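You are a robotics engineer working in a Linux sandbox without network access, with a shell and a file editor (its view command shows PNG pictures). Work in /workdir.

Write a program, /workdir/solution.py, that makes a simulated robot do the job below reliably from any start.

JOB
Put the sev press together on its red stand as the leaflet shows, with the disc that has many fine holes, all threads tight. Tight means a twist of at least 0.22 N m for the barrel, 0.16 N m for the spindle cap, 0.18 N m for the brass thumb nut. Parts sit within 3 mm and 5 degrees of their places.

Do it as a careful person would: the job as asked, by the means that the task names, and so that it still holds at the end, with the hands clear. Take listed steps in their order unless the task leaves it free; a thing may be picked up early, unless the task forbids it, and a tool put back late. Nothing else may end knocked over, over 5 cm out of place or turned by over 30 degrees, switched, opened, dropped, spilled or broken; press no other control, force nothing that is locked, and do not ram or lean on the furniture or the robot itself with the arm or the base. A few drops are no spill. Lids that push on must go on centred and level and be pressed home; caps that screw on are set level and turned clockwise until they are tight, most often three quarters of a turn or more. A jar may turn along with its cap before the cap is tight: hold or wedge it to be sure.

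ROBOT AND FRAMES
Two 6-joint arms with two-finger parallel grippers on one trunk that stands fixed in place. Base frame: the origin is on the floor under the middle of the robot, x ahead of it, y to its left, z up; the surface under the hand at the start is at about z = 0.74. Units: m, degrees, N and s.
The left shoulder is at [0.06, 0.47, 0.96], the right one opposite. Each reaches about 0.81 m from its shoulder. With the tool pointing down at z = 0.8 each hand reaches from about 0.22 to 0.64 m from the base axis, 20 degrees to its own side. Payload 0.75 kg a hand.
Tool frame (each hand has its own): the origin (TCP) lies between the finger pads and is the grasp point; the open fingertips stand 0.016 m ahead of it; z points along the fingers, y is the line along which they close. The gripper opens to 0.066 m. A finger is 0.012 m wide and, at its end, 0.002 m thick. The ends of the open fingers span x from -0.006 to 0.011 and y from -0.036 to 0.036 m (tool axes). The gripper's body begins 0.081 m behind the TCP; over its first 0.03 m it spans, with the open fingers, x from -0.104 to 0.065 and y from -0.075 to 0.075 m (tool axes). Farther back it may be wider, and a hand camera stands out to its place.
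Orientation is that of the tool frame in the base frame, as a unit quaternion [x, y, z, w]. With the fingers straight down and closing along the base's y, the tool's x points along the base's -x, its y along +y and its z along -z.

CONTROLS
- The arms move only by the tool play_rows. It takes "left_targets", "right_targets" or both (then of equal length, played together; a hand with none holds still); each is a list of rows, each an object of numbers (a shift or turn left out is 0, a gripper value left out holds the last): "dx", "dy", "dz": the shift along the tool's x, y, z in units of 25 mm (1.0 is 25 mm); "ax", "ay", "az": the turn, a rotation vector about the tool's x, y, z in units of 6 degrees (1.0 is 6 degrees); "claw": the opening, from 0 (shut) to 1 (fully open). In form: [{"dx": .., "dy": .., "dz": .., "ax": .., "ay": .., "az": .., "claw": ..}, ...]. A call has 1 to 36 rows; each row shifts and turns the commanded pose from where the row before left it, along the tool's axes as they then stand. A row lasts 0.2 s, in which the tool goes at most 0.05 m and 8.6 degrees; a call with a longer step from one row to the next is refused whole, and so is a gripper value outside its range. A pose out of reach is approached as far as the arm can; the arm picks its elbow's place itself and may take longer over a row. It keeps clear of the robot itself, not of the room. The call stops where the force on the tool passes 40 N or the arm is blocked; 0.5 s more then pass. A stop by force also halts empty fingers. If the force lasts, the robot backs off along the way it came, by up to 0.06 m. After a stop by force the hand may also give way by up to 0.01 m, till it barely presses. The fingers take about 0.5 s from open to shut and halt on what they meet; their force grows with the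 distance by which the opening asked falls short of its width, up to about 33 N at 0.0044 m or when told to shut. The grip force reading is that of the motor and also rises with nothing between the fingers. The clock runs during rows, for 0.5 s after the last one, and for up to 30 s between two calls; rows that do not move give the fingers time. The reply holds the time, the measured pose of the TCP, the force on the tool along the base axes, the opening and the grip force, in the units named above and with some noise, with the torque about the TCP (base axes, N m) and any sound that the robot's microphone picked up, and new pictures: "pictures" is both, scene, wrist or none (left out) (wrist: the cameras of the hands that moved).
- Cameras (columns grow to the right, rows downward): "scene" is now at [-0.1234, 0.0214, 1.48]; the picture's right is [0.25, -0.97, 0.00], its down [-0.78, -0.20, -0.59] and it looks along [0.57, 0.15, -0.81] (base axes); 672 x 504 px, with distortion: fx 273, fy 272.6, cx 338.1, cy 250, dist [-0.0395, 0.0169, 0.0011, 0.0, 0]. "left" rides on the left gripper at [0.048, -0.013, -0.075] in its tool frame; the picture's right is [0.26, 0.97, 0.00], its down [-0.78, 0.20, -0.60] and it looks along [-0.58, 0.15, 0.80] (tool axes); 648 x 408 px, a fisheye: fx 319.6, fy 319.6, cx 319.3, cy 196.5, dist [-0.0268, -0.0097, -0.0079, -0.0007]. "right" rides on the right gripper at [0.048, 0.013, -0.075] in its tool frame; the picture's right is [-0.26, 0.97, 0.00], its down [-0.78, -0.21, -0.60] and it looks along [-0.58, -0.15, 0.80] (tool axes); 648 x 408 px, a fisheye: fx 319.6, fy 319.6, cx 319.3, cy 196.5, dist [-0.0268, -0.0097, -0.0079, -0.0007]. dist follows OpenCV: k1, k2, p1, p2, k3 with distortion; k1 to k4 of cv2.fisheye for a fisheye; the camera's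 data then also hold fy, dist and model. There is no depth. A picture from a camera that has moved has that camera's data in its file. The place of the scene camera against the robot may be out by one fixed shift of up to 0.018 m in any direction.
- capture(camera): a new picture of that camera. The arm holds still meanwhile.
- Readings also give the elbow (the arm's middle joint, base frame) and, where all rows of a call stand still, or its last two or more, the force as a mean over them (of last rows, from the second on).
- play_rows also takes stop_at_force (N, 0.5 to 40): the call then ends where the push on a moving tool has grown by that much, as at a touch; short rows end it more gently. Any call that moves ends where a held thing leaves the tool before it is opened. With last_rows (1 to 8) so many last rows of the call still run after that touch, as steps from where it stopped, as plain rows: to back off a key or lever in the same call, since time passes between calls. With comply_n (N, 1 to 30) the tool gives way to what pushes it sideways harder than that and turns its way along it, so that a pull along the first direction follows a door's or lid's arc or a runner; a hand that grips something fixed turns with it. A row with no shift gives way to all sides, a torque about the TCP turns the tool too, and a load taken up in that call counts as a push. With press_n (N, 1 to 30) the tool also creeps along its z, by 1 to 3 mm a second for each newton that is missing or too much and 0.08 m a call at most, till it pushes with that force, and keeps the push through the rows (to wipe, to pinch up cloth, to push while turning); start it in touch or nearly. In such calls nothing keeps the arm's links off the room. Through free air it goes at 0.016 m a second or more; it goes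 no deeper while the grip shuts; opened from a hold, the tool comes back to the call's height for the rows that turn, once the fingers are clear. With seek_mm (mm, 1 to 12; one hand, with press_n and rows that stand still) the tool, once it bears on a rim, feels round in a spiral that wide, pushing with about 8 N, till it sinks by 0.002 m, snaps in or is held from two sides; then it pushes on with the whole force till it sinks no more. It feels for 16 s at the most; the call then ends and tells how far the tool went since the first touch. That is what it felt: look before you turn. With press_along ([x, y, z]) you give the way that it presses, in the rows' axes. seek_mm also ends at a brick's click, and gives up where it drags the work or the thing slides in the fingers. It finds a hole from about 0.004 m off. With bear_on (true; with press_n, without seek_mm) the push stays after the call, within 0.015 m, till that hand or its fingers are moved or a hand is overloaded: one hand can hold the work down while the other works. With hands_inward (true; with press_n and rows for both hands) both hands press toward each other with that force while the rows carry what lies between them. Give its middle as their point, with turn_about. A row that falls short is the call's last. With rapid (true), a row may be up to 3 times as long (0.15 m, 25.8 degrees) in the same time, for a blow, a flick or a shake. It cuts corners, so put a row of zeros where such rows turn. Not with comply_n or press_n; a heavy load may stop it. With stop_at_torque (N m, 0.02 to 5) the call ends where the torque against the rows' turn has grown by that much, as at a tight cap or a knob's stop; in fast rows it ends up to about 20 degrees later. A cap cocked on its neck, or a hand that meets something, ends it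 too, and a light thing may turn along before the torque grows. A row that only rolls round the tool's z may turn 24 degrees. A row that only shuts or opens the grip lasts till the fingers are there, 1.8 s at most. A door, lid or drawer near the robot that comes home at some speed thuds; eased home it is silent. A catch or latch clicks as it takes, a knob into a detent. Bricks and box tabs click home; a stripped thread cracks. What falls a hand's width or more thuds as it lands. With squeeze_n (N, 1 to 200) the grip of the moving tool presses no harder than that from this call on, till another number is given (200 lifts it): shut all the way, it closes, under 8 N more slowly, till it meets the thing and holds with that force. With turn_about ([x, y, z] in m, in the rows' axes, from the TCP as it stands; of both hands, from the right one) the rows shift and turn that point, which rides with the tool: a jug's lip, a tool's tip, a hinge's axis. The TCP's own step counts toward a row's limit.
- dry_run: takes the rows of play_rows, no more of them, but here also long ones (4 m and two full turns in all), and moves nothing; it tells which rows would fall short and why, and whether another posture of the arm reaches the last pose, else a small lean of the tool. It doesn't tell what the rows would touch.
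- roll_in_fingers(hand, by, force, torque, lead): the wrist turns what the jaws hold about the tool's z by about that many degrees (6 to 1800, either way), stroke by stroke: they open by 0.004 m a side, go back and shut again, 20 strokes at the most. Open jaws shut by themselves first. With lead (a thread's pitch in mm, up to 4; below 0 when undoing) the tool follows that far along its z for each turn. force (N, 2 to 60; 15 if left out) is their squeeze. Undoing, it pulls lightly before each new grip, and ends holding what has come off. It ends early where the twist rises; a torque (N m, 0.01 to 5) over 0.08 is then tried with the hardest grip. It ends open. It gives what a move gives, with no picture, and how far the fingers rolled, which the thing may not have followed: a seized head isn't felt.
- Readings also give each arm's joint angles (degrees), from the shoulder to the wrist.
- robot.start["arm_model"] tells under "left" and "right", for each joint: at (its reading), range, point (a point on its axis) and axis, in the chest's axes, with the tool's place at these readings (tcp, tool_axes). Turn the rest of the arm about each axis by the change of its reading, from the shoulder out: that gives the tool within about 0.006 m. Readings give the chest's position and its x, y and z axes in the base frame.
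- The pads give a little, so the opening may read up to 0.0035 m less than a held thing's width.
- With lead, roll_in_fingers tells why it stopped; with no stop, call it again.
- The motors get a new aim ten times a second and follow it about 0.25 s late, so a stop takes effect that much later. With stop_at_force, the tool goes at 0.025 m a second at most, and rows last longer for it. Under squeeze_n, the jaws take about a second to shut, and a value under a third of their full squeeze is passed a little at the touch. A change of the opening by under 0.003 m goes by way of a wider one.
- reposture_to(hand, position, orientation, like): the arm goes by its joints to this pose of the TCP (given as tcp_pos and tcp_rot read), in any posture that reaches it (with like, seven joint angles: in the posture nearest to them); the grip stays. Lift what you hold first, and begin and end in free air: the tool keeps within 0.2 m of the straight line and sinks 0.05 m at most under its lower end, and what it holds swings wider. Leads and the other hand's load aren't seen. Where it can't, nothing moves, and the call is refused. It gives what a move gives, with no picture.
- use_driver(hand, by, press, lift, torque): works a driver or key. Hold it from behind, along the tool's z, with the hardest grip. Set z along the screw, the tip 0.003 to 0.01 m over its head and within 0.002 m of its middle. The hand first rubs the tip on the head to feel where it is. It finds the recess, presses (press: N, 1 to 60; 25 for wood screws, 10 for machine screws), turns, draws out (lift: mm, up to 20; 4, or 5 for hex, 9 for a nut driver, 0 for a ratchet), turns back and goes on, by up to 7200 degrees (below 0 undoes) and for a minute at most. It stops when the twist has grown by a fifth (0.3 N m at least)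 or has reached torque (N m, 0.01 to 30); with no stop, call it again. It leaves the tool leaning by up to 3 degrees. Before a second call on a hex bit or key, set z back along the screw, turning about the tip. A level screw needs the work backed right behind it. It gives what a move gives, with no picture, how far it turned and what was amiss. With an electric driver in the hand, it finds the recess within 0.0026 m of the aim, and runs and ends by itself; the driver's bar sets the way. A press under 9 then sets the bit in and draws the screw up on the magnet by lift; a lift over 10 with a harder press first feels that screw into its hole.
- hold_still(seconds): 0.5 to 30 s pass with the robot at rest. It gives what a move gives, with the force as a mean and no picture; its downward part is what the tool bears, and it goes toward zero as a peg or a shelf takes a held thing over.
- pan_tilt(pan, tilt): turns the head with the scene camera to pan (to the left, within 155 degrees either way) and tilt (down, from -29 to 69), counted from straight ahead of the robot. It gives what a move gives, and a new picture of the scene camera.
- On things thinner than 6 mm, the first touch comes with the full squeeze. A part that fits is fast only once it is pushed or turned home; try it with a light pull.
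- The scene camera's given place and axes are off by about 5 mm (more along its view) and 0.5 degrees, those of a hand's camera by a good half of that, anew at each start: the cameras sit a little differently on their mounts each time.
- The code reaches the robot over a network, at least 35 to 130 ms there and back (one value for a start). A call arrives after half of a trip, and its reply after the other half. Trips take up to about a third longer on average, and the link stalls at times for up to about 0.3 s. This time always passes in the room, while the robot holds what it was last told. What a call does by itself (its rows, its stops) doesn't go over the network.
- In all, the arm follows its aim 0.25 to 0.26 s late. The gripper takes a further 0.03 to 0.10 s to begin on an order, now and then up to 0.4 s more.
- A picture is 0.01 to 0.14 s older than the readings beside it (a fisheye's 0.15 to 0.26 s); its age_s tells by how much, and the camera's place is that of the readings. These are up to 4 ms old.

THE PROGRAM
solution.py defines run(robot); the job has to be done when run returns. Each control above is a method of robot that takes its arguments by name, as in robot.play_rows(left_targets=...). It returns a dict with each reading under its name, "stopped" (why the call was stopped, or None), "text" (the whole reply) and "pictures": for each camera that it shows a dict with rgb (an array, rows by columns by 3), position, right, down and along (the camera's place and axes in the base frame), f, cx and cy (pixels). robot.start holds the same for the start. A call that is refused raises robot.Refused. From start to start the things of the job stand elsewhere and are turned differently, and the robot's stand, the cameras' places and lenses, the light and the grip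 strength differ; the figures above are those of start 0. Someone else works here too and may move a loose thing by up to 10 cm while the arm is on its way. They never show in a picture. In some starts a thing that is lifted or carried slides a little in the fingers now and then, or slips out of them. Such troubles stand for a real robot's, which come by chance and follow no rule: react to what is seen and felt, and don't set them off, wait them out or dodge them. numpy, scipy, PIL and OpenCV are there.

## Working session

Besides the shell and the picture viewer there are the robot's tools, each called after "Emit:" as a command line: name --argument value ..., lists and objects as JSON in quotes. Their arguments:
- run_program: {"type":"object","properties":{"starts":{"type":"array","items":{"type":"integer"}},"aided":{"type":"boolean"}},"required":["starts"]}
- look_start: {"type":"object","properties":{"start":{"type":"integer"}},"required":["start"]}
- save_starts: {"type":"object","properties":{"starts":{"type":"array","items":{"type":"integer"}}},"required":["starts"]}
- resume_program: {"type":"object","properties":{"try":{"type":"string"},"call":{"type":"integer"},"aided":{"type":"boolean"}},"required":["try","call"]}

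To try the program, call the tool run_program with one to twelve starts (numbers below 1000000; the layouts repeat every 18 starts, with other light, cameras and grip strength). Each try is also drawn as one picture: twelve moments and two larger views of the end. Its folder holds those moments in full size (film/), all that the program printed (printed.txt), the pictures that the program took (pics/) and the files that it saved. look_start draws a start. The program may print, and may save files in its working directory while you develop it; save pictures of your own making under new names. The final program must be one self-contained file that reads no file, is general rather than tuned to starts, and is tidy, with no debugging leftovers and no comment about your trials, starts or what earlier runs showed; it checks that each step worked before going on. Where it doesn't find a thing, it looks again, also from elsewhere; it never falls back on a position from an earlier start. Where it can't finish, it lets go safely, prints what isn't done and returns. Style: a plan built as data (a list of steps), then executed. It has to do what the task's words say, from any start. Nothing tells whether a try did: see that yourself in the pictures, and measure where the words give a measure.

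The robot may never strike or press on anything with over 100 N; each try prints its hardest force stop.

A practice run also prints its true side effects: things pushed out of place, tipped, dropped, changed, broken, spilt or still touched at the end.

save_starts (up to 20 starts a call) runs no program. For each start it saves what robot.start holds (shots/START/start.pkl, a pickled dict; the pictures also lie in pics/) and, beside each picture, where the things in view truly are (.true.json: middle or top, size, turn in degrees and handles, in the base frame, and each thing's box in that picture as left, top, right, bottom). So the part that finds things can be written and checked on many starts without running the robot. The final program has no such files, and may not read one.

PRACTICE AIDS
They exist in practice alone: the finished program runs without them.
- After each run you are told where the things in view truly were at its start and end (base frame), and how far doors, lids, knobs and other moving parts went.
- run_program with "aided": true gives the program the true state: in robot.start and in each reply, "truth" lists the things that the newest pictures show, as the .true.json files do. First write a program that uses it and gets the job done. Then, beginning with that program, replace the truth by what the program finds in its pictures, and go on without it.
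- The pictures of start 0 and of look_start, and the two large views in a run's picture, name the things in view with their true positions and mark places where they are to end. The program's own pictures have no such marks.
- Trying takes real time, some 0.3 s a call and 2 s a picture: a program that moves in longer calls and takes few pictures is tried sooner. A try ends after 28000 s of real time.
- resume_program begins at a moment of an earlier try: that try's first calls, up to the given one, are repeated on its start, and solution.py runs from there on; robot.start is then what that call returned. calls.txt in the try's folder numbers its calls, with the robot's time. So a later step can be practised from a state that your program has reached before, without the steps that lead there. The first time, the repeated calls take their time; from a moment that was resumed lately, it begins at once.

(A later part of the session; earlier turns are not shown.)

```bash
cd /workdir && wc -l src/* && cat src/1_shapes.py && cat src/8_plan.py
```

```text
  228 src/1_shapes.py
  290 src/2_vision.py
  223 src/3_arm.py
  220 src/4_cell.py
  226 src/5_finding.py
  279 src/6_handling.py
  329 src/7_mounting.py
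   42 src/8_plan.py
 1837 total
"""Puts the sev press together on its red stand, in the order of the leaflet.

Things are found by fitting the edges of their known shapes to the pictures.
Poses are 4 x 4 matrices; shapes are written in millimetres, all else is in metres.
"""
from collections.abc import Callable
from contextlib import suppress
from dataclasses import dataclass
from functools import lru_cache
from itertools import cycle, product, takewhile

import cv2
import numpy as np
from numpy.linalg import inv, norm
from scipy.spatial import ConvexHull
from scipy.spatial.transform import Rotation

MM = 0.001
DEG = np.pi / 180
TABLE = 0.74
X, Y, Z = np.eye(3)


# ---------------------------------------------------------------- poses

def frame(rotation, position):
    pose = np.eye(4)
    pose[:3, :3], pose[:3, 3] = rotation, position
    return pose


def shift(x=0.0, y=0.0, z=0.0):
    return frame(np.eye(3), (x, y, z))


def turn(axis, degrees):
    return frame(cv2.Rodrigues(axis * (degrees * DEG))[0], 0)


def nudged(pose, step):
    """The pose shifted by step[:3] and turned about its own origin by the rotation vector step[3:]."""
    return frame(cv2.Rodrigues(step[3:])[0] @ pose[:3, :3], pose[:3, 3] + step[:3])


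def spun(pose, degrees):
    """The pose turned about the plumb line through its origin."""
    return nudged(pose, np.r_[0, 0, 0, Z * degrees * DEG])


def between(a, b):
    """The step that nudges pose a into pose b."""
    return np.r_[b[:3, 3] - a[:3, 3], Rotation.from_matrix(b[:3, :3] @ a[:3, :3].T).as_rotvec()]


def moved(pose, points):
    return points @ pose[:3, :3].T + pose[:3, 3]


def angle(a, b):
    return np.arctan2(norm(np.cross(a, b)), np.dot(a, b)) / DEG


def heading(vector):
    return np.arctan2(vector[1], vector[0]) / DEG


def lean(pose):
    return angle(pose[:3, 2], Z)


def wrapped(degrees, period=360):
    return (degrees + period / 2) % period - period / 2


def ramp(value, low, high):
    return np.clip((value - low) / (high - low), 0, 1)


DOWN = turn(Y, 180)


# ---------------------------------------------------------------- shapes

class Solid:
    """A convex body of one stuff, perhaps with a convex hole."""

    def __init__(self, stuff, corners, hole=None):
        self.stuff = stuff
        self.hole = Solid(None, hole) if hole else None
        self.corners = np.array(corners, float) * MM
        hull = ConvexHull(self.corners)
        self.planes = hull.equations[np.unique(hull.equations.round(5), axis=0, return_index=True)[1]]
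        face, corner = np.nonzero(hull.neighbors > np.arange(len(hull.simplices))[:, None])
        sides = np.stack([hull.equations[face], hull.equations[hull.neighbors[face, corner]]], 1)
        ends = np.stack([hull.simplices[face, (corner + k) % 3] for k in (1, 2)], 1)
        bend = (sides[:, 0, :3] * sides[:, 1, :3]).sum(1)
        real = bend < 0.9999
        self.sides, self.ends, self.sharp = sides[real], ends[real], bend[real] < 0.8

    def moved(self, pose):
        return Solid(self.stuff, *((moved(pose, body.corners) / MM).tolist() for body in (self, self.hole) if body))

    def span(self, eye, rays):
        slope = rays @ self.planes[:, :3].T + 1e-15
        reach = -(self.planes[:, :3] @ eye + self.planes[:, 3]) / slope
        return np.where(slope < 0, reach, -np.inf).max(1), np.where(slope > 0, reach, np.inf).min(1)

    def depth(self, eye, rays):
        """How far each ray goes until it meets the body."""
        near, far = self.span(eye, rays)
        if self.hole:
            enters, leaves = self.hole.span(eye, rays)
            near = np.where((enters <= near + 1e-7) & (near < leaves), leaves + 1e-6, near)
        return np.where((near < far) & (near > 0), near, np.inf)

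    def distance(self, points):
        outside = (points @ self.planes[:, :3].T + self.planes[:, 3]).max(1)
        if self.hole:
            walls = self.hole.planes[self.hole.planes[:, 2] < 0.99]
            outside = np.maximum(outside, -(points @ walls[:, :3].T + walls[:, 3]).max(1))
        return outside

    def edges(self, eye, gap):
        """Points about gap apart on the creases and the contour, the piece of edge at each, and whether it is a crease."""
        facing = self.sides[:, :, :3] @ eye + self.sides[:, :, 3] > 0
        shown = self.sharp | ((facing[:, 0] != facing[:, 1]) & (self.stuff is not None))
        ends = self.ends[shown]
        start = self.corners[ends[:, 0]]
        along = self.corners[ends[:, 1]] - start
        count = np.maximum(1, np.round(norm(along, axis=1) / gap)).astype(int)
        edge = np.repeat(np.arange(len(count)), count)
        index = np.arange(count.sum()) - (np.cumsum(count) - count)[edge]
        piece = along[edge] / count[edge, None]
        return start[edge] + piece * (index[:, None] + 0.5), piece, self.sharp[shown][edge]


def lathe(*rings, sides=40, at=(0, 0)):
    """Corners of a turned or many-sided body from (width across flats, height) pairs."""
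    around = np.arange(sides) * 2 * np.pi / sides
    scale = 0.5 / np.cos(np.pi / sides)
    return [(at[0] + width * scale * np.cos(a), at[1] + width * scale * np.sin(a), z)
            for width, z in rings for a in around]


def rod(width, low, high, **rest):
    return lathe((width, low), (width, high), **rest)


def box(length, width, low, high, at=(0, 0)):
    return [(at[0] + x * length, at[1] + y * width, z) for x, y, z in product((-.5, .5), (-.5, .5), (low, high))]


def rounded(length, width, *rings, at=(0, 0)):
    """Corners of a box that has the turned body of the rings at each of its upright edges."""
    return [corner for x, y in product((-.5, .5), repeat=2)
            for corner in lathe(*rings, sides=12, at=(at[0] + x * length, at[1] + y * width))]


def slab(length, width, low, high, radius, at=(0, 0)):
    """Corners of a box with all its edges rounded."""
    cuts = [(2 * radius * np.cos(a) * np.cos(15 * DEG), radius * (1 - np.sin(a))) for a in np.arange(4) * 30 * DEG]
    rings = [(across, z) for across, inset in cuts for z in (low + inset, high - inset)]
    return rounded(length - 2 * radius, width - 2 * radius, *rings, at=at)


def tray(stuff):
    return Solid(stuff, rounded(222, 202, (24, 0), (27, 9.5)), rounded(222, 202, (21, 4), (22, 9.5)))


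@lru_cache(maxsize=None)
def fingers(opening_mm):
    blade = [*product((-1, 8.9), (0, 2), [15.6]),
             (23.85, 7.6, -60), (23.85, 35.1, -60), (-28.3, 7.6, -60), (-28.3, 12, -60)]
    knuckle = [(x, y, z) for x, z, y in rod(13.5, 6, 26, sides=20, at=(23.4, -52.7))]
    root = list(product((-16, 26), (7, 27), (-60, -90)))
    return [Solid(stuff, (np.array(corners) + (0, opening_mm / 2, 0)) * (1, side, 1))
            for side in (-1, 1) for stuff, corners in (("finger", blade), ("finger", knuckle), ("unseen", root))]


DISCS = ("disc", "spare disc", "other spare disc")
SHAPES = {
    "stand": [Solid("red", slab(150, 132, 1.5, 8, 2)), Solid("red", box(144, 80, 60, 66), rod(44, 60, 66)),
              Solid("red", rod(68.5, 66, 72, sides=6), rod(60, 66, 72, sides=6)),
              Solid("red", box(60, 6, 8, 18, at=(0, 55))),
              *(Solid("steel", rod(14, 8, 60, sides=16, at=(x, 0))) for x in (-62, 62))],
    "pan": [Solid("steel", lathe((91, 0), (101, 22)), lathe((89.6, 2.4), (97.6, 22))),
            Solid("dark", box(17.4, 48, 15, 22, at=(0, -74)))],
    "ring": [Solid("brass", rod(58, 4, 16, sides=6), rod(51.5, 4, 16)),
             Solid("brass", rod(58, 0, 4, sides=6), rod(40, 0, 4))],
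    **dict.fromkeys(DISCS, [Solid("brass", rod(49, 0, 2))]),
    "barrel": [Solid("brass", rod(49.3, 0, 88), rod(44.5, 0, 88))],
    "piston": [Solid("steel", rod(43, 0, 7)), Solid("steel", rod(14, 7, 31, sides=20))],
    "cap": [Solid("brass", lathe((58, 0), (58, 15), (21, 16.6))), Solid("brass", rod(21, 16.6, 27, sides=20)),
            Solid("steel", rod(11, 27, 66.5, sides=16)), Solid("steel", rod(17.8, 66.5, 70, sides=20)),
            Solid("steel", box(7.8, 7.8, 70, 77)), Solid("steel", rod(5, 77, 87, sides=16))],
    "handle": [Solid("brass", box(65.4, 19, 3.2, 10.8), box(9.5, 9.5, 3.2, 10.8)),
               *(Solid("wood", slab(29, 19.5, 0, 14, 4, at=(x, 0))) for x in (-47.3, 47.3))],
    "nut": [Solid("brass", lathe((26, 5), (26, 14), (10, 18), sides=28)),
            Solid("brass", rod(15.4, 0, 5, sides=20), rod(6.6, 0, 5, sides=16)), Solid("dark", rod(6.6, 0.1, 5, sides=16))],
    "leaflet": [Solid("paper", [(x, y, z) for x in (-210, 210) for y, z in ((-96, 0), (40, 265), (-92, 0))])],
    "green tray": [tray("green")],
    "grey tray": [tray("grey"), *(Solid("wood", box(8, 40, 4, 16, at=(x, -76))) for x in (-67, -23))],
}
BACK_STOP, PAN_HANDLE, SQUARE = 3, 1, 4  # places of these solids in their shapes


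@dataclass(frozen=True)
class Part:
    """How a loose part lies and is handled. Lengths in mm, angles in degrees."""
    pinch: tuple          # where the fingers take it
    width: float          # how wide it is there
    falls: tuple = ()     # the leans at which it can come to rest when it isn't upright
    closings: tuple = ()  # turns at which the fingers can take it; none if it is round
    alike: int = 0        # turn after which it is the same again; 0 if it is round
    thick: float = 0      # how thick it is, if it is taken by its faces when it stands on edge
    shows: float = 0.52   # the share of its outline that pictures show at the least


PARTS = {
    **dict.fromkeys(DISCS, Part((0, 0, 2), 49, shows=0.6)),
    "ring": Part((0, 0, 12), 58, (90, 180), tuple(range(0, 360, 60)), 60, 16),
    "barrel": Part((0, 0, 66), 50, (90,), shows=0.44),
    "cap": Part((0, 0, 9), 58, (110,)),
    "handle": Part((0, 0, 7.5), 19, (90,), (0, 180), 180, 7.6, shows=0.47),
    "pan": Part((0, -66, 17), 17.5, (), (90, 270), 360),
    "piston": Part((0, 0, 26), 14, (121,), shows=0.58),
    "nut": Part((0, 0, 10), 26, (43, 90, 180)),
}

# ---------------------------------------------------------------- the plan

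@dataclass(frozen=True)
class Step:
    """One picture of the leaflet."""
    part: str
    mount: Callable
    seat: float        # mm from the stand's foot to the part's foot
    entry: float       # mm over its seat at which the part begins to go in
    play: float = 2.7  # mm by which it may be seen off its seat
    slant: float = 35  # degrees from the vertical at which it is looked at afterwards
    turns: float = 0   # of its thread
    twist: float = 0   # N m that make it tight


PLAN = [
    Step("pan", Fitter.slide_in, seat=8, entry=0, play=1.8),
    Step("ring", Fitter.lay_in, seat=66, entry=6),
    Step("disc", Fitter.drop_in, seat=70, entry=14, slant=20),
    Step("barrel", Fitter.screw_on, seat=72, entry=10, turns=3, twist=0.22),
    Step("piston", Fitter.drop_in, seat=72, entry=88, slant=8),
    Step("cap", Fitter.screw_on, seat=149, entry=11, turns=3, twist=0.16),
    Step("handle", Fitter.key_on, seat=215.8, entry=17),
    Step("nut", Fitter.screw_on, seat=227, entry=9, turns=3, twist=0.18),
]


def run(robot):
    fitter = Fitter(robot)
    try:
        fitter.get_ready()
        for step in PLAN:
            fitter.carry_out(step)
        print("The sev press is put together.")
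    except (Trouble, robot.Refused) as trouble:
        missing = [step.part for step in PLAN if step.part not in fitter.mounted]
        print(f"Giving up: {trouble}. Not mounted: {', '.join(missing)}.")
    for arm in fitter.arms:
        with suppress(Trouble, robot.Refused):
            fitter.let_go(arm)
            fitter.park(arm)
```

```bash
cd /workdir && cat src/6_handling.py
```

```text
# ---------------------------------------------------------------- picking up and setting down

PINCH = shift(0.0028, 0, 0.0126)
TOUCH = 12.0
TILTS = range(-40, 41, 10)
SLIDING = np.r_[4 * MM, 0.3 * MM, 4 * MM, 0.3 * DEG, 8 * DEG, 0.5 * DEG]  # how a part can shift between the pads


@dataclass
class Grip:
    """A way to take a part: its pose in the hand, the kind of that hold, and the openings."""
    arm: Arm
    name: str
    hold: np.ndarray
    kind: tuple
    width: float
    opening: float
    effort: float

    def tool(self, pose):
        return pose @ inv(self.hold)


def stretch(arm, tools):
    """For one pose of the tool or many: 0 while the arm is at ease, 1 at the end of its reach."""
    share = norm((tools @ np.r_[arm.chain.wrist, 1])[..., :3] - arm.chain.shoulder, axis=-1) / arm.chain.length
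    return np.maximum(0, (share - 0.86) / (0.978 - 0.86)) ** 2


def pinches(name, pose):
    """The point, the directions of shutting and the width for taking the part as it lies."""
    part, axis = PARTS[name], pose[:3, 2]
    point = moved(pose, np.array(part.pinch) * MM)
    if lean(pose) > 25:
        point[2] = max(point[2], moved(pose, corners(name))[:, 2].min() + 9 * MM)
    if 25 < lean(pose) < 155 and part.thick:
        return middle(name, pose) + (part.width / 2 - 6) * MM * Z, [axis, -axis], part.thick * MM
    if 25 < lean(pose) < 155:
        return point, [np.cross(axis, Z), np.cross(Z, axis)], part.width * MM
    return point, [(pose @ turn(Z, yaw))[:3, 1] for yaw in part.closings or range(0, 360, 15)], part.width * MM


def holds(name, pose, tilts, cants=(0,)):
    """The kind and the hold of each way to take the part as it lies.

    The hand tilts about the line of shutting and cants across it. Holds of one kind serve alike at the press.
    """
    point, directions, width = pinches(name, pose)
    for (index, across), tilt, cant in product(enumerate(directions), tilts, cants):
        level = turn(Z, heading(across) - 90) @ turn(X, 90 - angle(across, Z) + cant)
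        tool = shift(*point) @ level @ turn(Y, tilt) @ DOWN @ inv(PINCH)
        depth = moved(pose, corners(name))[:, 2].min() - moved(tool, hand_points(round(width / MM)))[:-len(PALM_POINTS), 2].min()
        tool = shift(z=np.clip(depth + 0.4 * MM, 0, 4 * MM)) @ tool
        yield (tilt, index * (PARTS[name].alike == 360)), inv(tool) @ pose


def tallness(name):
    """How far the hand must draw back to be clear of the part."""
    return 0.045 + extent(name)[1][2] - PARTS[name].pinch[2] * MM


class Handler(Finder):
    """Picks parts up and sets them down."""

    def effort(self, arm, tool, opening, without):
        """How awkward it is to have the hand at this pose and to draw it back from there."""
        postures = [arm.chain.posture(tool @ shift(z=-back)) for back in (0, 0.03)] if stretch(arm, tool) < 1 else [None]
        if any(joints is None or self.room(arm, joints, opening, without) < 0 for joints in postures):
            return np.inf
        beside_press = self.distance(moved(tool, PALM_POINTS), self.mounted, 0.03)
        if beside_press < 8 * MM:
            return np.inf
        cramped = max(0, 1 - self.room(arm, postures[0], opening + 6 * MM, without) / (3 * MM)) + 0.03 / beside_press - 1
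        return stretch(arm, tool) + cramped + 0.4 * (postures[0][5] / np.pi) ** 2 + (lean(tool @ DOWN) / 45) ** 2

    def grips(self, arm, name, tilts, cants=(0,)):
        """The possible grips of the part where it lies, the easiest first."""
        pose, found = self.places[name], []
        width = pinches(name, pose)[2]
        for kind, hold in holds(name, pose, tilts, cants):
            tool, palm = pose @ inv(hold), moved(inv(hold), PALM_POINTS)
            if (min(solid.distance(palm).min() for solid in SHAPES[name]) > 10 * MM
                    and stretch(arm, tool @ shift(z=-tallness(name))) < 0.95):
                for margin in (14, 9, 6):
                    opening = min(OPEN, width + margin * MM)
                    effort = self.effort(arm, tool, opening, [name]) + (14 - margin) / 10
                    if effort < np.inf:
                        found.append(Grip(arm, name, hold, kind, width, opening, effort))
                        break
        return sorted(found, key=lambda grip: grip.effort)

    def pick(self, grip):
        arm, name = grip.arm, grip.name
        self.hover(grip)
        self.confirm(name, arm.look())
        arm.slide(grip.tool(self.places[name]) @ shift(z=-min(0.035, tallness(name) - 0.03)), rest=2)
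        self.confirm(name, arm.look())
        self.take(grip)
        arm.slide(shift(z=0.03) @ arm.pose(), rest=2)
        self.check_load(arm)

    def hover(self, grip):
        self.park(self.other(grip.arm))
        self.travel(grip.arm, grip.tool(self.places[grip.name]) @ shift(z=-tallness(grip.name)))

    def take(self, grip):
        arm, name = grip.arm, grip.name
        tool = grip.tool(self.places[name])
        arm.grip(grip.opening)
        arm.settle(tool @ shift(z=-norm(between(arm.pose(), tool)[:3])), 1.2 * MM, 3)
        tool = shift(z=-1.5 * MM * (name == "disc")) @ tool
        left = self.advance(arm, tool, -tool[:3, 2], (16, 9, 4, 1))
        if left > 6 or left > 4 and arm.push() > TOUCH:
            raise Trouble(f"the fingers met something before they were round the {name}")
        if arm.push() < TOUCH:
            arm.settle(tool, 0.8 * MM, 3)
        self.shut_on(arm, name, grip.width)

    def shut_on(self, arm, name, width):
        arm.grip(0)
        if abs(arm.reading("width") + MM - width) > 3.5 * MM:
            arm.grip(width + 12 * MM)
            raise Trouble(f"the fingers missed the {name}")
        arm.load, arm.hold, arm.width = name, inv(arm.pose()) @ self.places.pop(name), arm.reading("width")

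    def advance(self, arm, tool, back, distances):
        """Nears the pose from the side that back points to, by way of the distances (mm), till the hand touches.

        Returns the distance that is left.
        """
        def left():
            return between(tool, arm.pose())[:3] @ back / MM

        for distance in distances:
            if distance < left() + 1:
                move = arm.slide if left() - distance > 8 else arm.creep
                if move(shift(*(back * distance * MM)) @ tool) or arm.push() > TOUCH:
                    break
        return left()

    def withdraw(self, arm, distance):
        arm.slide(arm.pose() @ shift(z=-distance))
        arm.grip(OPEN)

    def feel_load(self, arm):
        if arm.load and arm.reading("width") < arm.width - 4 * MM:
            name, arm.load = arm.load, None
            spot = middle(name, arm.pose() @ arm.hold)
            self.places[name] = shift(*spot[:2], self.floors(spot[None])[0])
            raise Trouble(f"the {name} slipped out of the fingers")

    def check_load(self, arm):
        """Sees whether the part is still in the fingers, and how it sits there."""
        self.feel_load(arm)
        view, shape = arm.look(), SHAPES[arm.load]
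        place, view.place = view.place, arm.mount
        others = [(other, inv(arm.pose()) @ at) for other, at in self.around(arm.load, arm.pose() @ arm.hold)]

        def fitted(start, leeway, reaches):
            return sighting([view], shape, fit([view], shape, start, leeway, reaches, others), others)

        found = steady = fitted(arm.hold, slack(2, 0.3, 0.1, 3), WIDE[1:])
        for x, z in ((0, 0), (-0.004, 0), (0.004, 0), (0, 0.006)):
            slid = fitted(shift(x, 0, z) @ steady.pose, SLIDING, WIDE)
            if slid.share > max(found.share, steady.share + 0.12) and slid.seen > steady.seen:
                found = slid
        arm.hold, view.place, view.riders[-1] = found.pose, place, (shape, inv(arm.mount) @ found.pose)
        if found.share < 0.3:
            raise Trouble(f"the {arm.load} sits askew in the fingers")
        return view

    def release(self, arm, gap=14 * MM):
        self.places[arm.load], arm.load = arm.pose() @ arm.hold, None
        arm.grip(arm.reading("width") + gap)

    def before_stand(self, points):
        """How far the points are from the place that the pan needs on its way in."""
        return norm((points - moved(self.places["stand"], -0.13 * Y))[..., :2], axis=-1)

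    def free_spots(self, name):
        """Level places among the things on the table."""
        feet = np.vstack([moved(pose, corners(other))[:, :2] for other, pose in self.places.items()])
        spots = np.array(list(product(np.arange(0.24, 0.56, 0.015), np.arange(-0.21, 0.6, 0.015), [1])))
        spots = spots[(spots @ ConvexHull(feet).equations.T).max(1) < -10 * MM]
        if "pan" not in (name, *self.mounted):
            spots = spots[self.before_stand(spots) > 0.12]
        spots[:, 2] = self.floors(spots)
        return [spot for spot in spots if spot[2] < TABLE + 5 * MM and self.clearance(spot[None] + 0.025 * Z, [name]) > 0.023]

    def fits_at(self, name, goal):
        outline = moved(goal, part_points(name))
        wider = np.vstack([outline + (x, y, 3 * MM) for x, y in product((-0.009, 0.009), repeat=2)])
        rims = [moved(pose, SHAPES[other][0].edges(Z, 4 * MM)[0]) for other, pose in self.places.items() if "tray" in other]
        rims = [moved(inv(goal), rim[rim[:, 2] > TABLE + 5 * MM]) for rim in rims]
        return (self.clearance(wider, [name]) > 2 * MM
                and all(solid.distance(rim).min() > 8 * MM for rim in rims for solid in SHAPES[name]))

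    def layings(self, grip, pose, spots):
        """Poses, with their costs, in which the gripped part could be laid down, as nearly upright as it gets."""
        name, tool = grip.name, grip.tool(pose)
        kinds, next_holds = zip(*holds(name, np.eye(4), TILTS))
        next_tools, next_tilts = inv(np.array(next_holds)), np.abs(kinds)[:, 0]
        axis = np.cross(pose[:3, 2], Z) + 1e-9 * X if lean(pose) < 155 else -np.copysign(1, grip.kind[0]) * tool[:3, 1]
        for rest in [0] + [rest for rest in (15, 30, 50, 70, 90) if rest < lean(pose) - 35]:
            tipped = frame((turn(axis / norm(axis), lean(pose) - rest) @ pose)[:3, :3], 0)
            tipped = shift(*-middle(name, tipped)[:2], -moved(tipped, corners(name))[:, 2].min()) @ tipped
            drop = max(0, MM - moved(grip.tool(tipped), hand_points(round(grip.opening / MM) + 4))[:, 2].min())
            if drop < 4 * MM:
                for spot, yaw in product(spots, range(0, 360, 30)):
                    goal = shift(*spot + drop * Z) @ turn(Z, yaw) @ tipped
                    tool = grip.tool(goal)
                    away = wrapped(heading(tool[:3, 1]) - 90 - heading(spot - grip.arm.chain.shoulder))
                    cost = np.min(stretch(self.worker, goal @ next_tools) + next_tilts / 12) + stretch(grip.arm, tool)
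                    yield cost + grip.effort + rest / 8 + drop / (4 * MM) + 0.4 * (away / 180) ** 2, grip, goal
                return

    def best_laying(self, grips, pose):
        """The grip and the resting pose that leave the part upright and best within the working arm's reach."""
        spots = self.free_spots(grips[0].name) if grips else []
        offers = sorted((offer for grip in grips for offer in self.layings(grip, pose, spots)), key=lambda offer: offer[0])
        for _, grip, goal in offers:
            if (stretch(grip.arm, shift(z=0.04) @ grip.tool(goal)) < 0.9 and self.fits_at(grip.name, goal)
                    and self.effort(grip.arm, grip.tool(goal), grip.opening + 4 * MM, [grip.name]) < np.inf):
                return grip, goal
        raise Trouble("a part lies where no hand can move it from")

    def lay_down(self, arm, goal):
        name = arm.load
        self.travel(arm, shift(z=0.03) @ goal @ inv(arm.hold))
        with suppress(Trouble):
            self.check_load(arm)
        if arm.load:
            self.advance(arm, goal @ inv(arm.hold), Z, (12, 5, 2, 0, -1.5))
            self.release(arm)
            self.places[name] = goal
        self.withdraw(arm, tallness(name))

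    def move_nearer(self, name):
        """Stands the part up, if it has fallen, and lays it where the working hand can take it well."""
        easiest = {}
        for cants in ((0,), (-15, 15)):
            for arm in self.arms if not easiest else []:
                for grip in self.grips(arm, name, (-46, *TILTS, 46), cants):
                    easiest.setdefault((arm, grip.kind, round(grip.hold[0, 2]), round(grip.hold[1, 2])), grip)
        grip, goal = self.best_laying(list(easiest.values()), self.places[name])
        self.pick(grip)
        self.lay_down(grip.arm, goal)

    def fetch(self, name, effort_at_press):
        """Gets the part into a hand that reaches the press with it, in a grip that suits its place there."""
        kinds = dict(holds(name, np.eye(4), TILTS))
        for self.worker in self.arms:
            later = {kind: effort_at_press(hold) for kind, hold in kinds.items()}
            if min(later.values()) < np.inf:
                break
        else:
            raise Trouble(f"no hand gets the {name} to its place")
        for bearable in (1.6, 3.5, 9, 9):
            self.locate(name)
            grips = self.grips(self.worker, name, TILTS) if lean(self.places[name]) < 20 else []
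            grip = min(grips, key=lambda one: one.effort + later[one.kind], default=None)
            if grip and grip.effort + later[grip.kind] < min(later.values()) + bearable:
                self.pick(grip)
                return self.worker
            self.move_nearer(name)
        raise Trouble(f"the {name} can't be taken so that it goes into the press")

    def let_go(self, arm):
        """After a trouble: lays down what the hand holds, and clears the hand."""
        with suppress(Trouble):
            self.feel_load(arm)
        if arm.load:
            grip = Grip(arm, arm.load, arm.hold, (0, 0), arm.width, min(OPEN, arm.width + 12 * MM), 0)
            self.lay_down(arm, self.best_laying([grip], arm.pose() @ arm.hold)[1])
        elif self.room(arm, arm.joints()) < 0.03:
            self.withdraw(arm, 0.05)
        else:
            arm.grip(OPEN)
```

```bash
cd /workdir && cat src/7_mounting.py
```

```text
# ---------------------------------------------------------------- mounting

PITCH = 2 * MM


class Fitter(Handler):
    """Mounts the parts on the stand."""

    def seat(self, step, yaw=0.0):
        return self.places["stand"] @ shift(z=step.seat * MM) @ turn(Z, yaw)

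    def offset(self, step):
        """The pose of the step's part relative to its seat."""
        return inv(self.seat(step)) @ self.places.get(step.part, np.eye(4))

    # ---- the pan

    def way_in(self, step, hold):
        """The effort of the easiest way for the pan to slide in, and the poses along it, relative to its seat."""
        arm, offers = self.worker, [(np.inf, [])]
        for side, yaw, height in product((0, -35, 35), (0, -30, 30, -60, 60, -85, 85), (12, 20)):
            way = [shift(side * MM * out ** 2, -y * MM, height * MM) @ turn(Z, yaw * out)
                   for y, out in ((106, 1), (85, 0.9), (60, 0.65), (30, 0.3), (5, 0))]
            poses = [self.seat(step) @ pose for pose in [shift(z=0.07) @ way[0], *way]]
            free = self.clearance(np.vstack([moved(pose, part_points("pan")) for pose in poses]), ["pan", "stand"])
            if free > 6 * MM and all(stretch(arm, pose @ inv(hold)) < 0.9 for pose in poses):
                cost = abs(side) / 100 + abs(yaw) / 100 + height / 40 + 0.012 / free
                if cost < min(offer[0] for offer in offers):
                    offers.append((cost + max(self.effort(arm, pose @ inv(hold), 0.02, ["pan"]) for pose in poses), way))
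        return min(offers, key=lambda offer: offer[0])

    def slide_in(self, step):
        if norm(self.offset(step)[:3, 3]) < 0.02:
            self.take_again(step)
        else:
            self.carry_in(step)
        arm = self.worker
        for height in (5, 1.2):
            arm.settle(self.seat(step) @ shift(z=height * MM) @ inv(arm.hold), 0.6 * MM)
        self.feel_load(arm)
        self.release(arm)
        self.withdraw(arm, 0.06)

    def take_again(self, step):
        """Takes a part that lies almost in its place."""
        if self.measure(step)[0].share < LIKELY:
            self.locate(step.part)
            raise Trouble(f"the {step.part} was not where it was left")
        grips = [grip for arm in self.arms for grip in self.grips(arm, step.part, TILTS)]
        if not grips:
            raise Trouble(f"no hand gets at the {step.part}")
        grip = min(grips, key=lambda one: one.effort)
        self.worker = grip.arm
        self.hover(grip)
        self.take(grip)

    def carry_in(self, step):
        for name in ("barrel", "piston", "cap"):
            if name in self.places and self.before_stand(self.places[name][:3, 3]) < 0.09:
                self.locate(name)
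                self.move_nearer(name)
        arm = self.fetch("pan", lambda hold: self.way_in(step, hold)[0])
        way = self.way_in(step, arm.hold)[1]
        if not way:
            raise Trouble("the pan has no way in")

        def tool(pose):
            return self.seat(step) @ pose @ inv(arm.hold)

        self.approach(step, lambda: tool(shift(z=0.065) @ way[0]))
        passed = []
        try:
            for pose in way:
                passed.append(arm.pose())
                if arm.slide(tool(pose), 0.008, rest=2):
                    raise Trouble("the pan is stuck on its way in")
                if self.align(step, widely=pose is way[0]) > 8 * MM:
                    raise Trouble("the stand has been moved")
        except Trouble:
            for pose in reversed(passed):
                arm.slide(pose)
            raise

    # ---- parts that come from above

    def align(self, step, widely=True):
        """One look at the load and the press together; returns how far the press was off."""
        return self.find_press([self.check_load(self.worker)], (step.seat + step.entry) * MM, widely=widely)

    def approach(self, step, tool):
        """Carries the part to the pose that the function gives, and follows the press if it has been moved."""
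        for _ in range(3):
            self.travel(self.worker, tool())
            if self.align(step) < 8 * MM:
                return
        raise Trouble("the press doesn't stay in its place")

    def from_above(self, step, hold, yaws):
        """The effort and the turn with which a part in this hold is best brought to its seat."""
        offers = []
        for yaw in yaws:
            tool = shift(z=(step.entry + 5) * MM) @ self.seat(step, yaw) @ inv(hold)
            if stretch(self.worker, shift(z=0.025) @ tool) < 0.9:
                offers.append((self.effort(self.worker, tool, PARTS[step.part].width * MM, [step.part]), yaw))
        return min(offers, default=(np.inf, 0))

    def bring_over(self, step, choose):
        """Fetches the part and holds it just over its entry, turned as the function chooses; returns that turn."""
        arm = self.fetch(step.part, lambda hold: choose(hold)[0])
        effort, yaw = choose(arm.hold)[:2]
        if effort == np.inf:
            raise Trouble(f"the {step.part} sits badly in the fingers")

        def tool(height):
            return shift(z=(step.entry + height) * MM) @ self.seat(step, yaw) @ inv(arm.hold)

        self.approach(step, lambda: tool(25))
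        arm.slide(tool(9), rest=2)
        if self.align(step) > 4 * MM:
            arm.slide(tool(9), rest=2)
            self.align(step)
        arm.settle(tool(4), 0.5 * MM)
        return yaw

    def touch_down(self, step, yaw, home, twists=(0,)):
        """Lowers the part, and tries round about where it catches, till it is within home (mm) of its seat."""
        arm = self.worker
        around = [radius * turn(Z, bearing)[:2, 0]
                  for radius, apart in ((0, 360), (1.1, 72), (2.2, 45)) for bearing in range(0, 360, apart)]
        for offset, twist in sorted(product(around, twists), key=lambda guess: norm([*guess[0], guess[1] / 14]))[:24]:
            tool = shift(*offset * MM) @ self.seat(step, yaw + twist) @ inv(arm.hold)
            height = between(tool, arm.pose())[2] / MM + 2.5 * (arm.push() > TOUCH)
            arm.settle(shift(z=height * MM) @ tool, 0.5 * MM, 5)
            if self.advance(arm, tool, Z, np.arange(height - 1.8, -6, -1.8)) < home:
                self.feel_load(arm)
                return
        arm.slide(shift(z=0.04) @ arm.pose())
        raise Trouble(f"the {step.part} doesn't go in")

    def lay_in(self, step):
        yaw = self.bring_over(step, lambda hold: self.from_above(step, hold, range(0, 360, 60)))
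        self.touch_down(step, yaw, 3)
        self.release(self.worker)
        self.withdraw(self.worker, 0.04)

    def key_on(self, step):
        views = self.close_views(self.seat(step)[:3, 3], 25, 0.12, self.left)
        spindle = SHAPES["cap"][2:]
        for view in views:
            view.place = self.places["cap"] @ inv(fit([view], spindle, self.places["cap"], slack(3, 1, 0.01, 0.01))) @ view.place
        self.places["cap"] = best_turn(views, SHAPES["cap"], SQUARE, self.places["cap"], range(0, 90, 2))
        square = wrapped(heading((inv(self.places["stand"]) @ self.places["cap"])[:3, 0]), 90)
        yaw = self.bring_over(step, lambda hold: self.from_above(step, hold, square + np.arange(0, 360, 90)))
        self.touch_down(step, yaw, 3.5, (0, -14, 14, -32, 32))
        self.release(self.worker)
        self.withdraw(self.worker, 0.04)

    def drop_in(self, step):
        """Lets go of a part in a hole that is too narrow for the fingers to follow it to the bottom."""
        arm = self.worker
        yaw = self.bring_over(step, lambda hold: self.from_above(step, hold, range(0, 360, 20)))
        tool = self.seat(step, yaw) @ inv(arm.hold)
        hand = moved(tool, hand_points(round(arm.width / MM) + 5))
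        heights = takewhile(lambda height: self.clearance(hand + height * MM * Z) > 1.5 * MM, np.arange(step.entry + 9, 0, -0.5))
        lowest = min(heights, default=step.entry + 9)
        if self.advance(arm, tool, Z, [*np.arange(step.entry, lowest, -4), lowest]) > lowest + 4:
            arm.slide(shift(z=0.05) @ arm.pose())
            raise Trouble(f"the {step.part} doesn't go in")
        self.feel_load(arm)
        self.release(arm, 5 * MM)
        arm.slide(shift(z=0.04) @ arm.pose(), 0.008)
        arm.grip(OPEN)

    # ---- threads

    def stroke(self, step, hold):
        """The effort, first turn and length of the longest clockwise stroke that the arm can give a part in this hold."""
        arm, runs, last = self.worker, [[]], None
        for yaw in range(720, 0, -15):
            tool = shift(z=step.entry * MM) @ self.seat(step, yaw) @ inv(hold)
            joints = arm.chain.posture(tool) if stretch(arm, shift(z=0.025) @ tool) < 0.85 else None
            if joints is not None and self.room(arm, joints, OPEN, [step.part, "stand", *self.mounted]) < 15 * MM:
                joints = None
            if joints is None or last is None or np.abs(joints - last).max() > 40 * DEG:
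                runs.append([])
            runs[-1].append(yaw)
            last = joints
        run = max(runs, key=len)
        length = min(run[0] - run[-1], 300 / (1 + lean(hold @ DOWN) / 18))
        return (450 / length if length > 50 else np.inf), (run[0] + run[-1] + length) / 2, length

    def screw_on(self, step):
        if step.part in self.turned:
            arm = self.worker
            first = self.stroke(step, arm.hold)[1]
            tool = self.on_thread(step, first) @ inv(arm.hold)
            self.travel(arm, arm.chain.within_reach(tool @ shift(z=-tallness(step.part))))
            arm.slide(tool @ shift(z=-0.025))
            arm.settle(tool @ shift(z=-0.02), MM)
            arm.slide(tool, 0.005, rest=2)
            self.regrip(step, first)
        else:
            self.touch_down(step, self.bring_over(step, lambda hold: self.stroke(step, hold)), step.entry / 2 + 3.3)
            self.turned[step.part] = 0
        try:
            self.tighten(step)
        finally:
            if self.worker.load:
                self.release(self.worker)
            self.withdraw(self.worker, tallness(step.part))

    def on_thread(self, step, yaw):
        """Where the part is by the turns that it has had."""
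        return shift(z=PITCH * max(0, step.turns - self.turned[step.part] / 360)) @ self.seat(step, yaw)

    def regrip(self, step, yaw):
        """Centres the open hand on the part that sits on its thread, and shuts it."""
        arm, name = self.worker, step.part
        self.find_press([arm.look()], (step.seat + PARTS[name].pinch[2]) * MM,
                        [(SHAPES[name], self.on_thread(step, yaw))], widely=False)
        self.places[name] = self.on_thread(step, yaw)
        arm.settle(self.places[name] @ inv(arm.hold), 0.6 * MM, 6)
        self.shut_on(arm, name, PARTS[name].width * MM)

    def tighten(self, step):
        """Turns the part, stroke by stroke, till the twist stops the hand and it is tight."""
        arm, name, done, idle = self.worker, step.part, 0, [0.07]
        hold, limit = arm.hold, max(self.turned[name], step.turns * 360) + 720
        _, first, length = self.stroke(step, hold)
        while self.turned[name] < limit:
            if done > length - 10:
                self.release(arm)
                arm.hold = hold
                way_back = np.linspace(first - done, first, int(done / 8) + 2)
                arm.trace([self.on_thread(step, yaw) @ inv(hold) for yaw in way_back], rest=2)
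                self.regrip(step, first)
                done = 0
            before = self.held_yaw(step)
            stopped = self.twist(step, min(60, length - done))
            tight = stopped and self.wind_up(step.twist + np.median(idle))
            idle += [] if stopped else [arm.torque()]
            by = wrapped(before - self.held_yaw(step))
            done, self.turned[name] = done + by, self.turned[name] + by
            if tight:
                return
        raise Trouble(f"the {name} doesn't get tight")

    def held_yaw(self, step):
        return heading((inv(self.seat(step)) @ self.worker.pose() @ self.worker.hold)[:3, 0])

    def twist(self, step, by):
        """Turns the held part clockwise, slowly near the thread's end; tells whether the twist stopped the hand."""
        arm, yaw = self.worker, self.held_yaw(step)
        height = between(self.seat(step), arm.pose() @ arm.hold)[2] + np.clip((arm.push() - 7) / 6, -0.7, 0.7) * MM
        pace = 5 if self.turned[step.part] + by < step.turns * 360 - 20 else 2
        stopped = arm.trace([shift(z=height) @ self.seat(step, yaw - part) @ inv(arm.hold)
                             for part in np.linspace(0, by, int(by / pace) + 1)[1:]], stop_at_torque=0.1)
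        self.feel_load(arm)
        return stopped

    def wind_up(self, torque):
        """Turns the held part on by small steps till the wrist holds more than this torque; False if it never does."""
        arm = self.worker
        rows = rows_between(np.eye(4), arm.hold @ turn(Z, -1.5) @ inv(arm.hold)) + [{"dx": 0.0}] * 3
        for margin in np.linspace(0.12, 0.03, 12):
            arm.play(rows)
            self.feel_load(arm)
            if arm.torque() > torque + margin:
                return True
        return False

    # ---- checking

    def measure(self, step):
        """Looks at the press from two sides and finds the part against it; returns the sighting and the views."""
        name, shape = step.part, SHAPES[step.part]
        yaw = heading(self.offset(step)[:3, 0])
        target = moved(self.seat(step, yaw), np.array(PARTS[name].pinch) * MM)
        views = self.close_views(target, step.slant, 0.19, self.left)
        self.find_press(views, target[2] - TABLE, [(shape, self.seat(step, yaw))])
        seat = self.seat(step, yaw)
        press = self.press(seat)
        for view in views:
            view.place = seat @ inv(fit([view], press, seat, slack(1, 1, 0.3, 0.3), others=[(shape, seat)])) @ view.place
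        if name == "piston":  # down in the barrel, only its stem shows plainly
            press, shape = press + shape[:1], shape[1:]
        seated, loose = (sighting(views, shape, fit(views, shape, seat, *how, [(press, seat)]), [(press, seat)])
                         for how in ((LEVEL, WIDE[2:]), (LOOSE, WIDE)))
        found = loose if loose.share > seated.share + 0.15 else seated
        self.places[name] = found.pose if found.share > LIKELY else seat
        return found, views

    def inspect(self, step):
        """True if the part is seen to sit in its place."""
        found, views = self.measure(step)
        seat = self.seat(step, 0 if step.part == "pan" else heading(self.offset(step)[:3, 0]))
        up = shift(z=PARTS[step.part].pinch[2] * MM)
        error = between(seat @ up, found.pose @ up)
        sits = found.share > LIKELY and norm(error[:3] * (1, 1, 0.6)) < step.play * MM and norm(error[3:]) < 4 * DEG
        if sits and step.part != "pan":
            self.places[step.part] = seat
        return sits and (step.part != "disc" or holes(views, seat) > MANY)

    def carry_out(self, step):
        """Does the step and checks it, beginning anew after any trouble."""
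        for attempt in range(8):
            try:
                for arm in self.arms if attempt else []:
                    self.let_go(arm)
                if attempt or not self.mounted:
                    self.locate_press()
                step.mount(self, step)
                if self.inspect(step) or step.part != "pan" and self.inspect(step):
                    self.mounted.append(step.part)
                    return
                print(f"The {step.part} doesn't sit right; trying again.")
            except (Trouble, self.robot.Refused) as trouble:
                print(f"Trouble: {trouble}; trying again.")
        raise Trouble(f"the {step.part} could not be mounted")

    def get_ready(self):
        for _ in range(3):
            with suppress(Trouble):
                self.find_furnishings()
                if self.calibrate():
                    self.survey()
                    return
        raise Trouble("the stand can't be made out")
```

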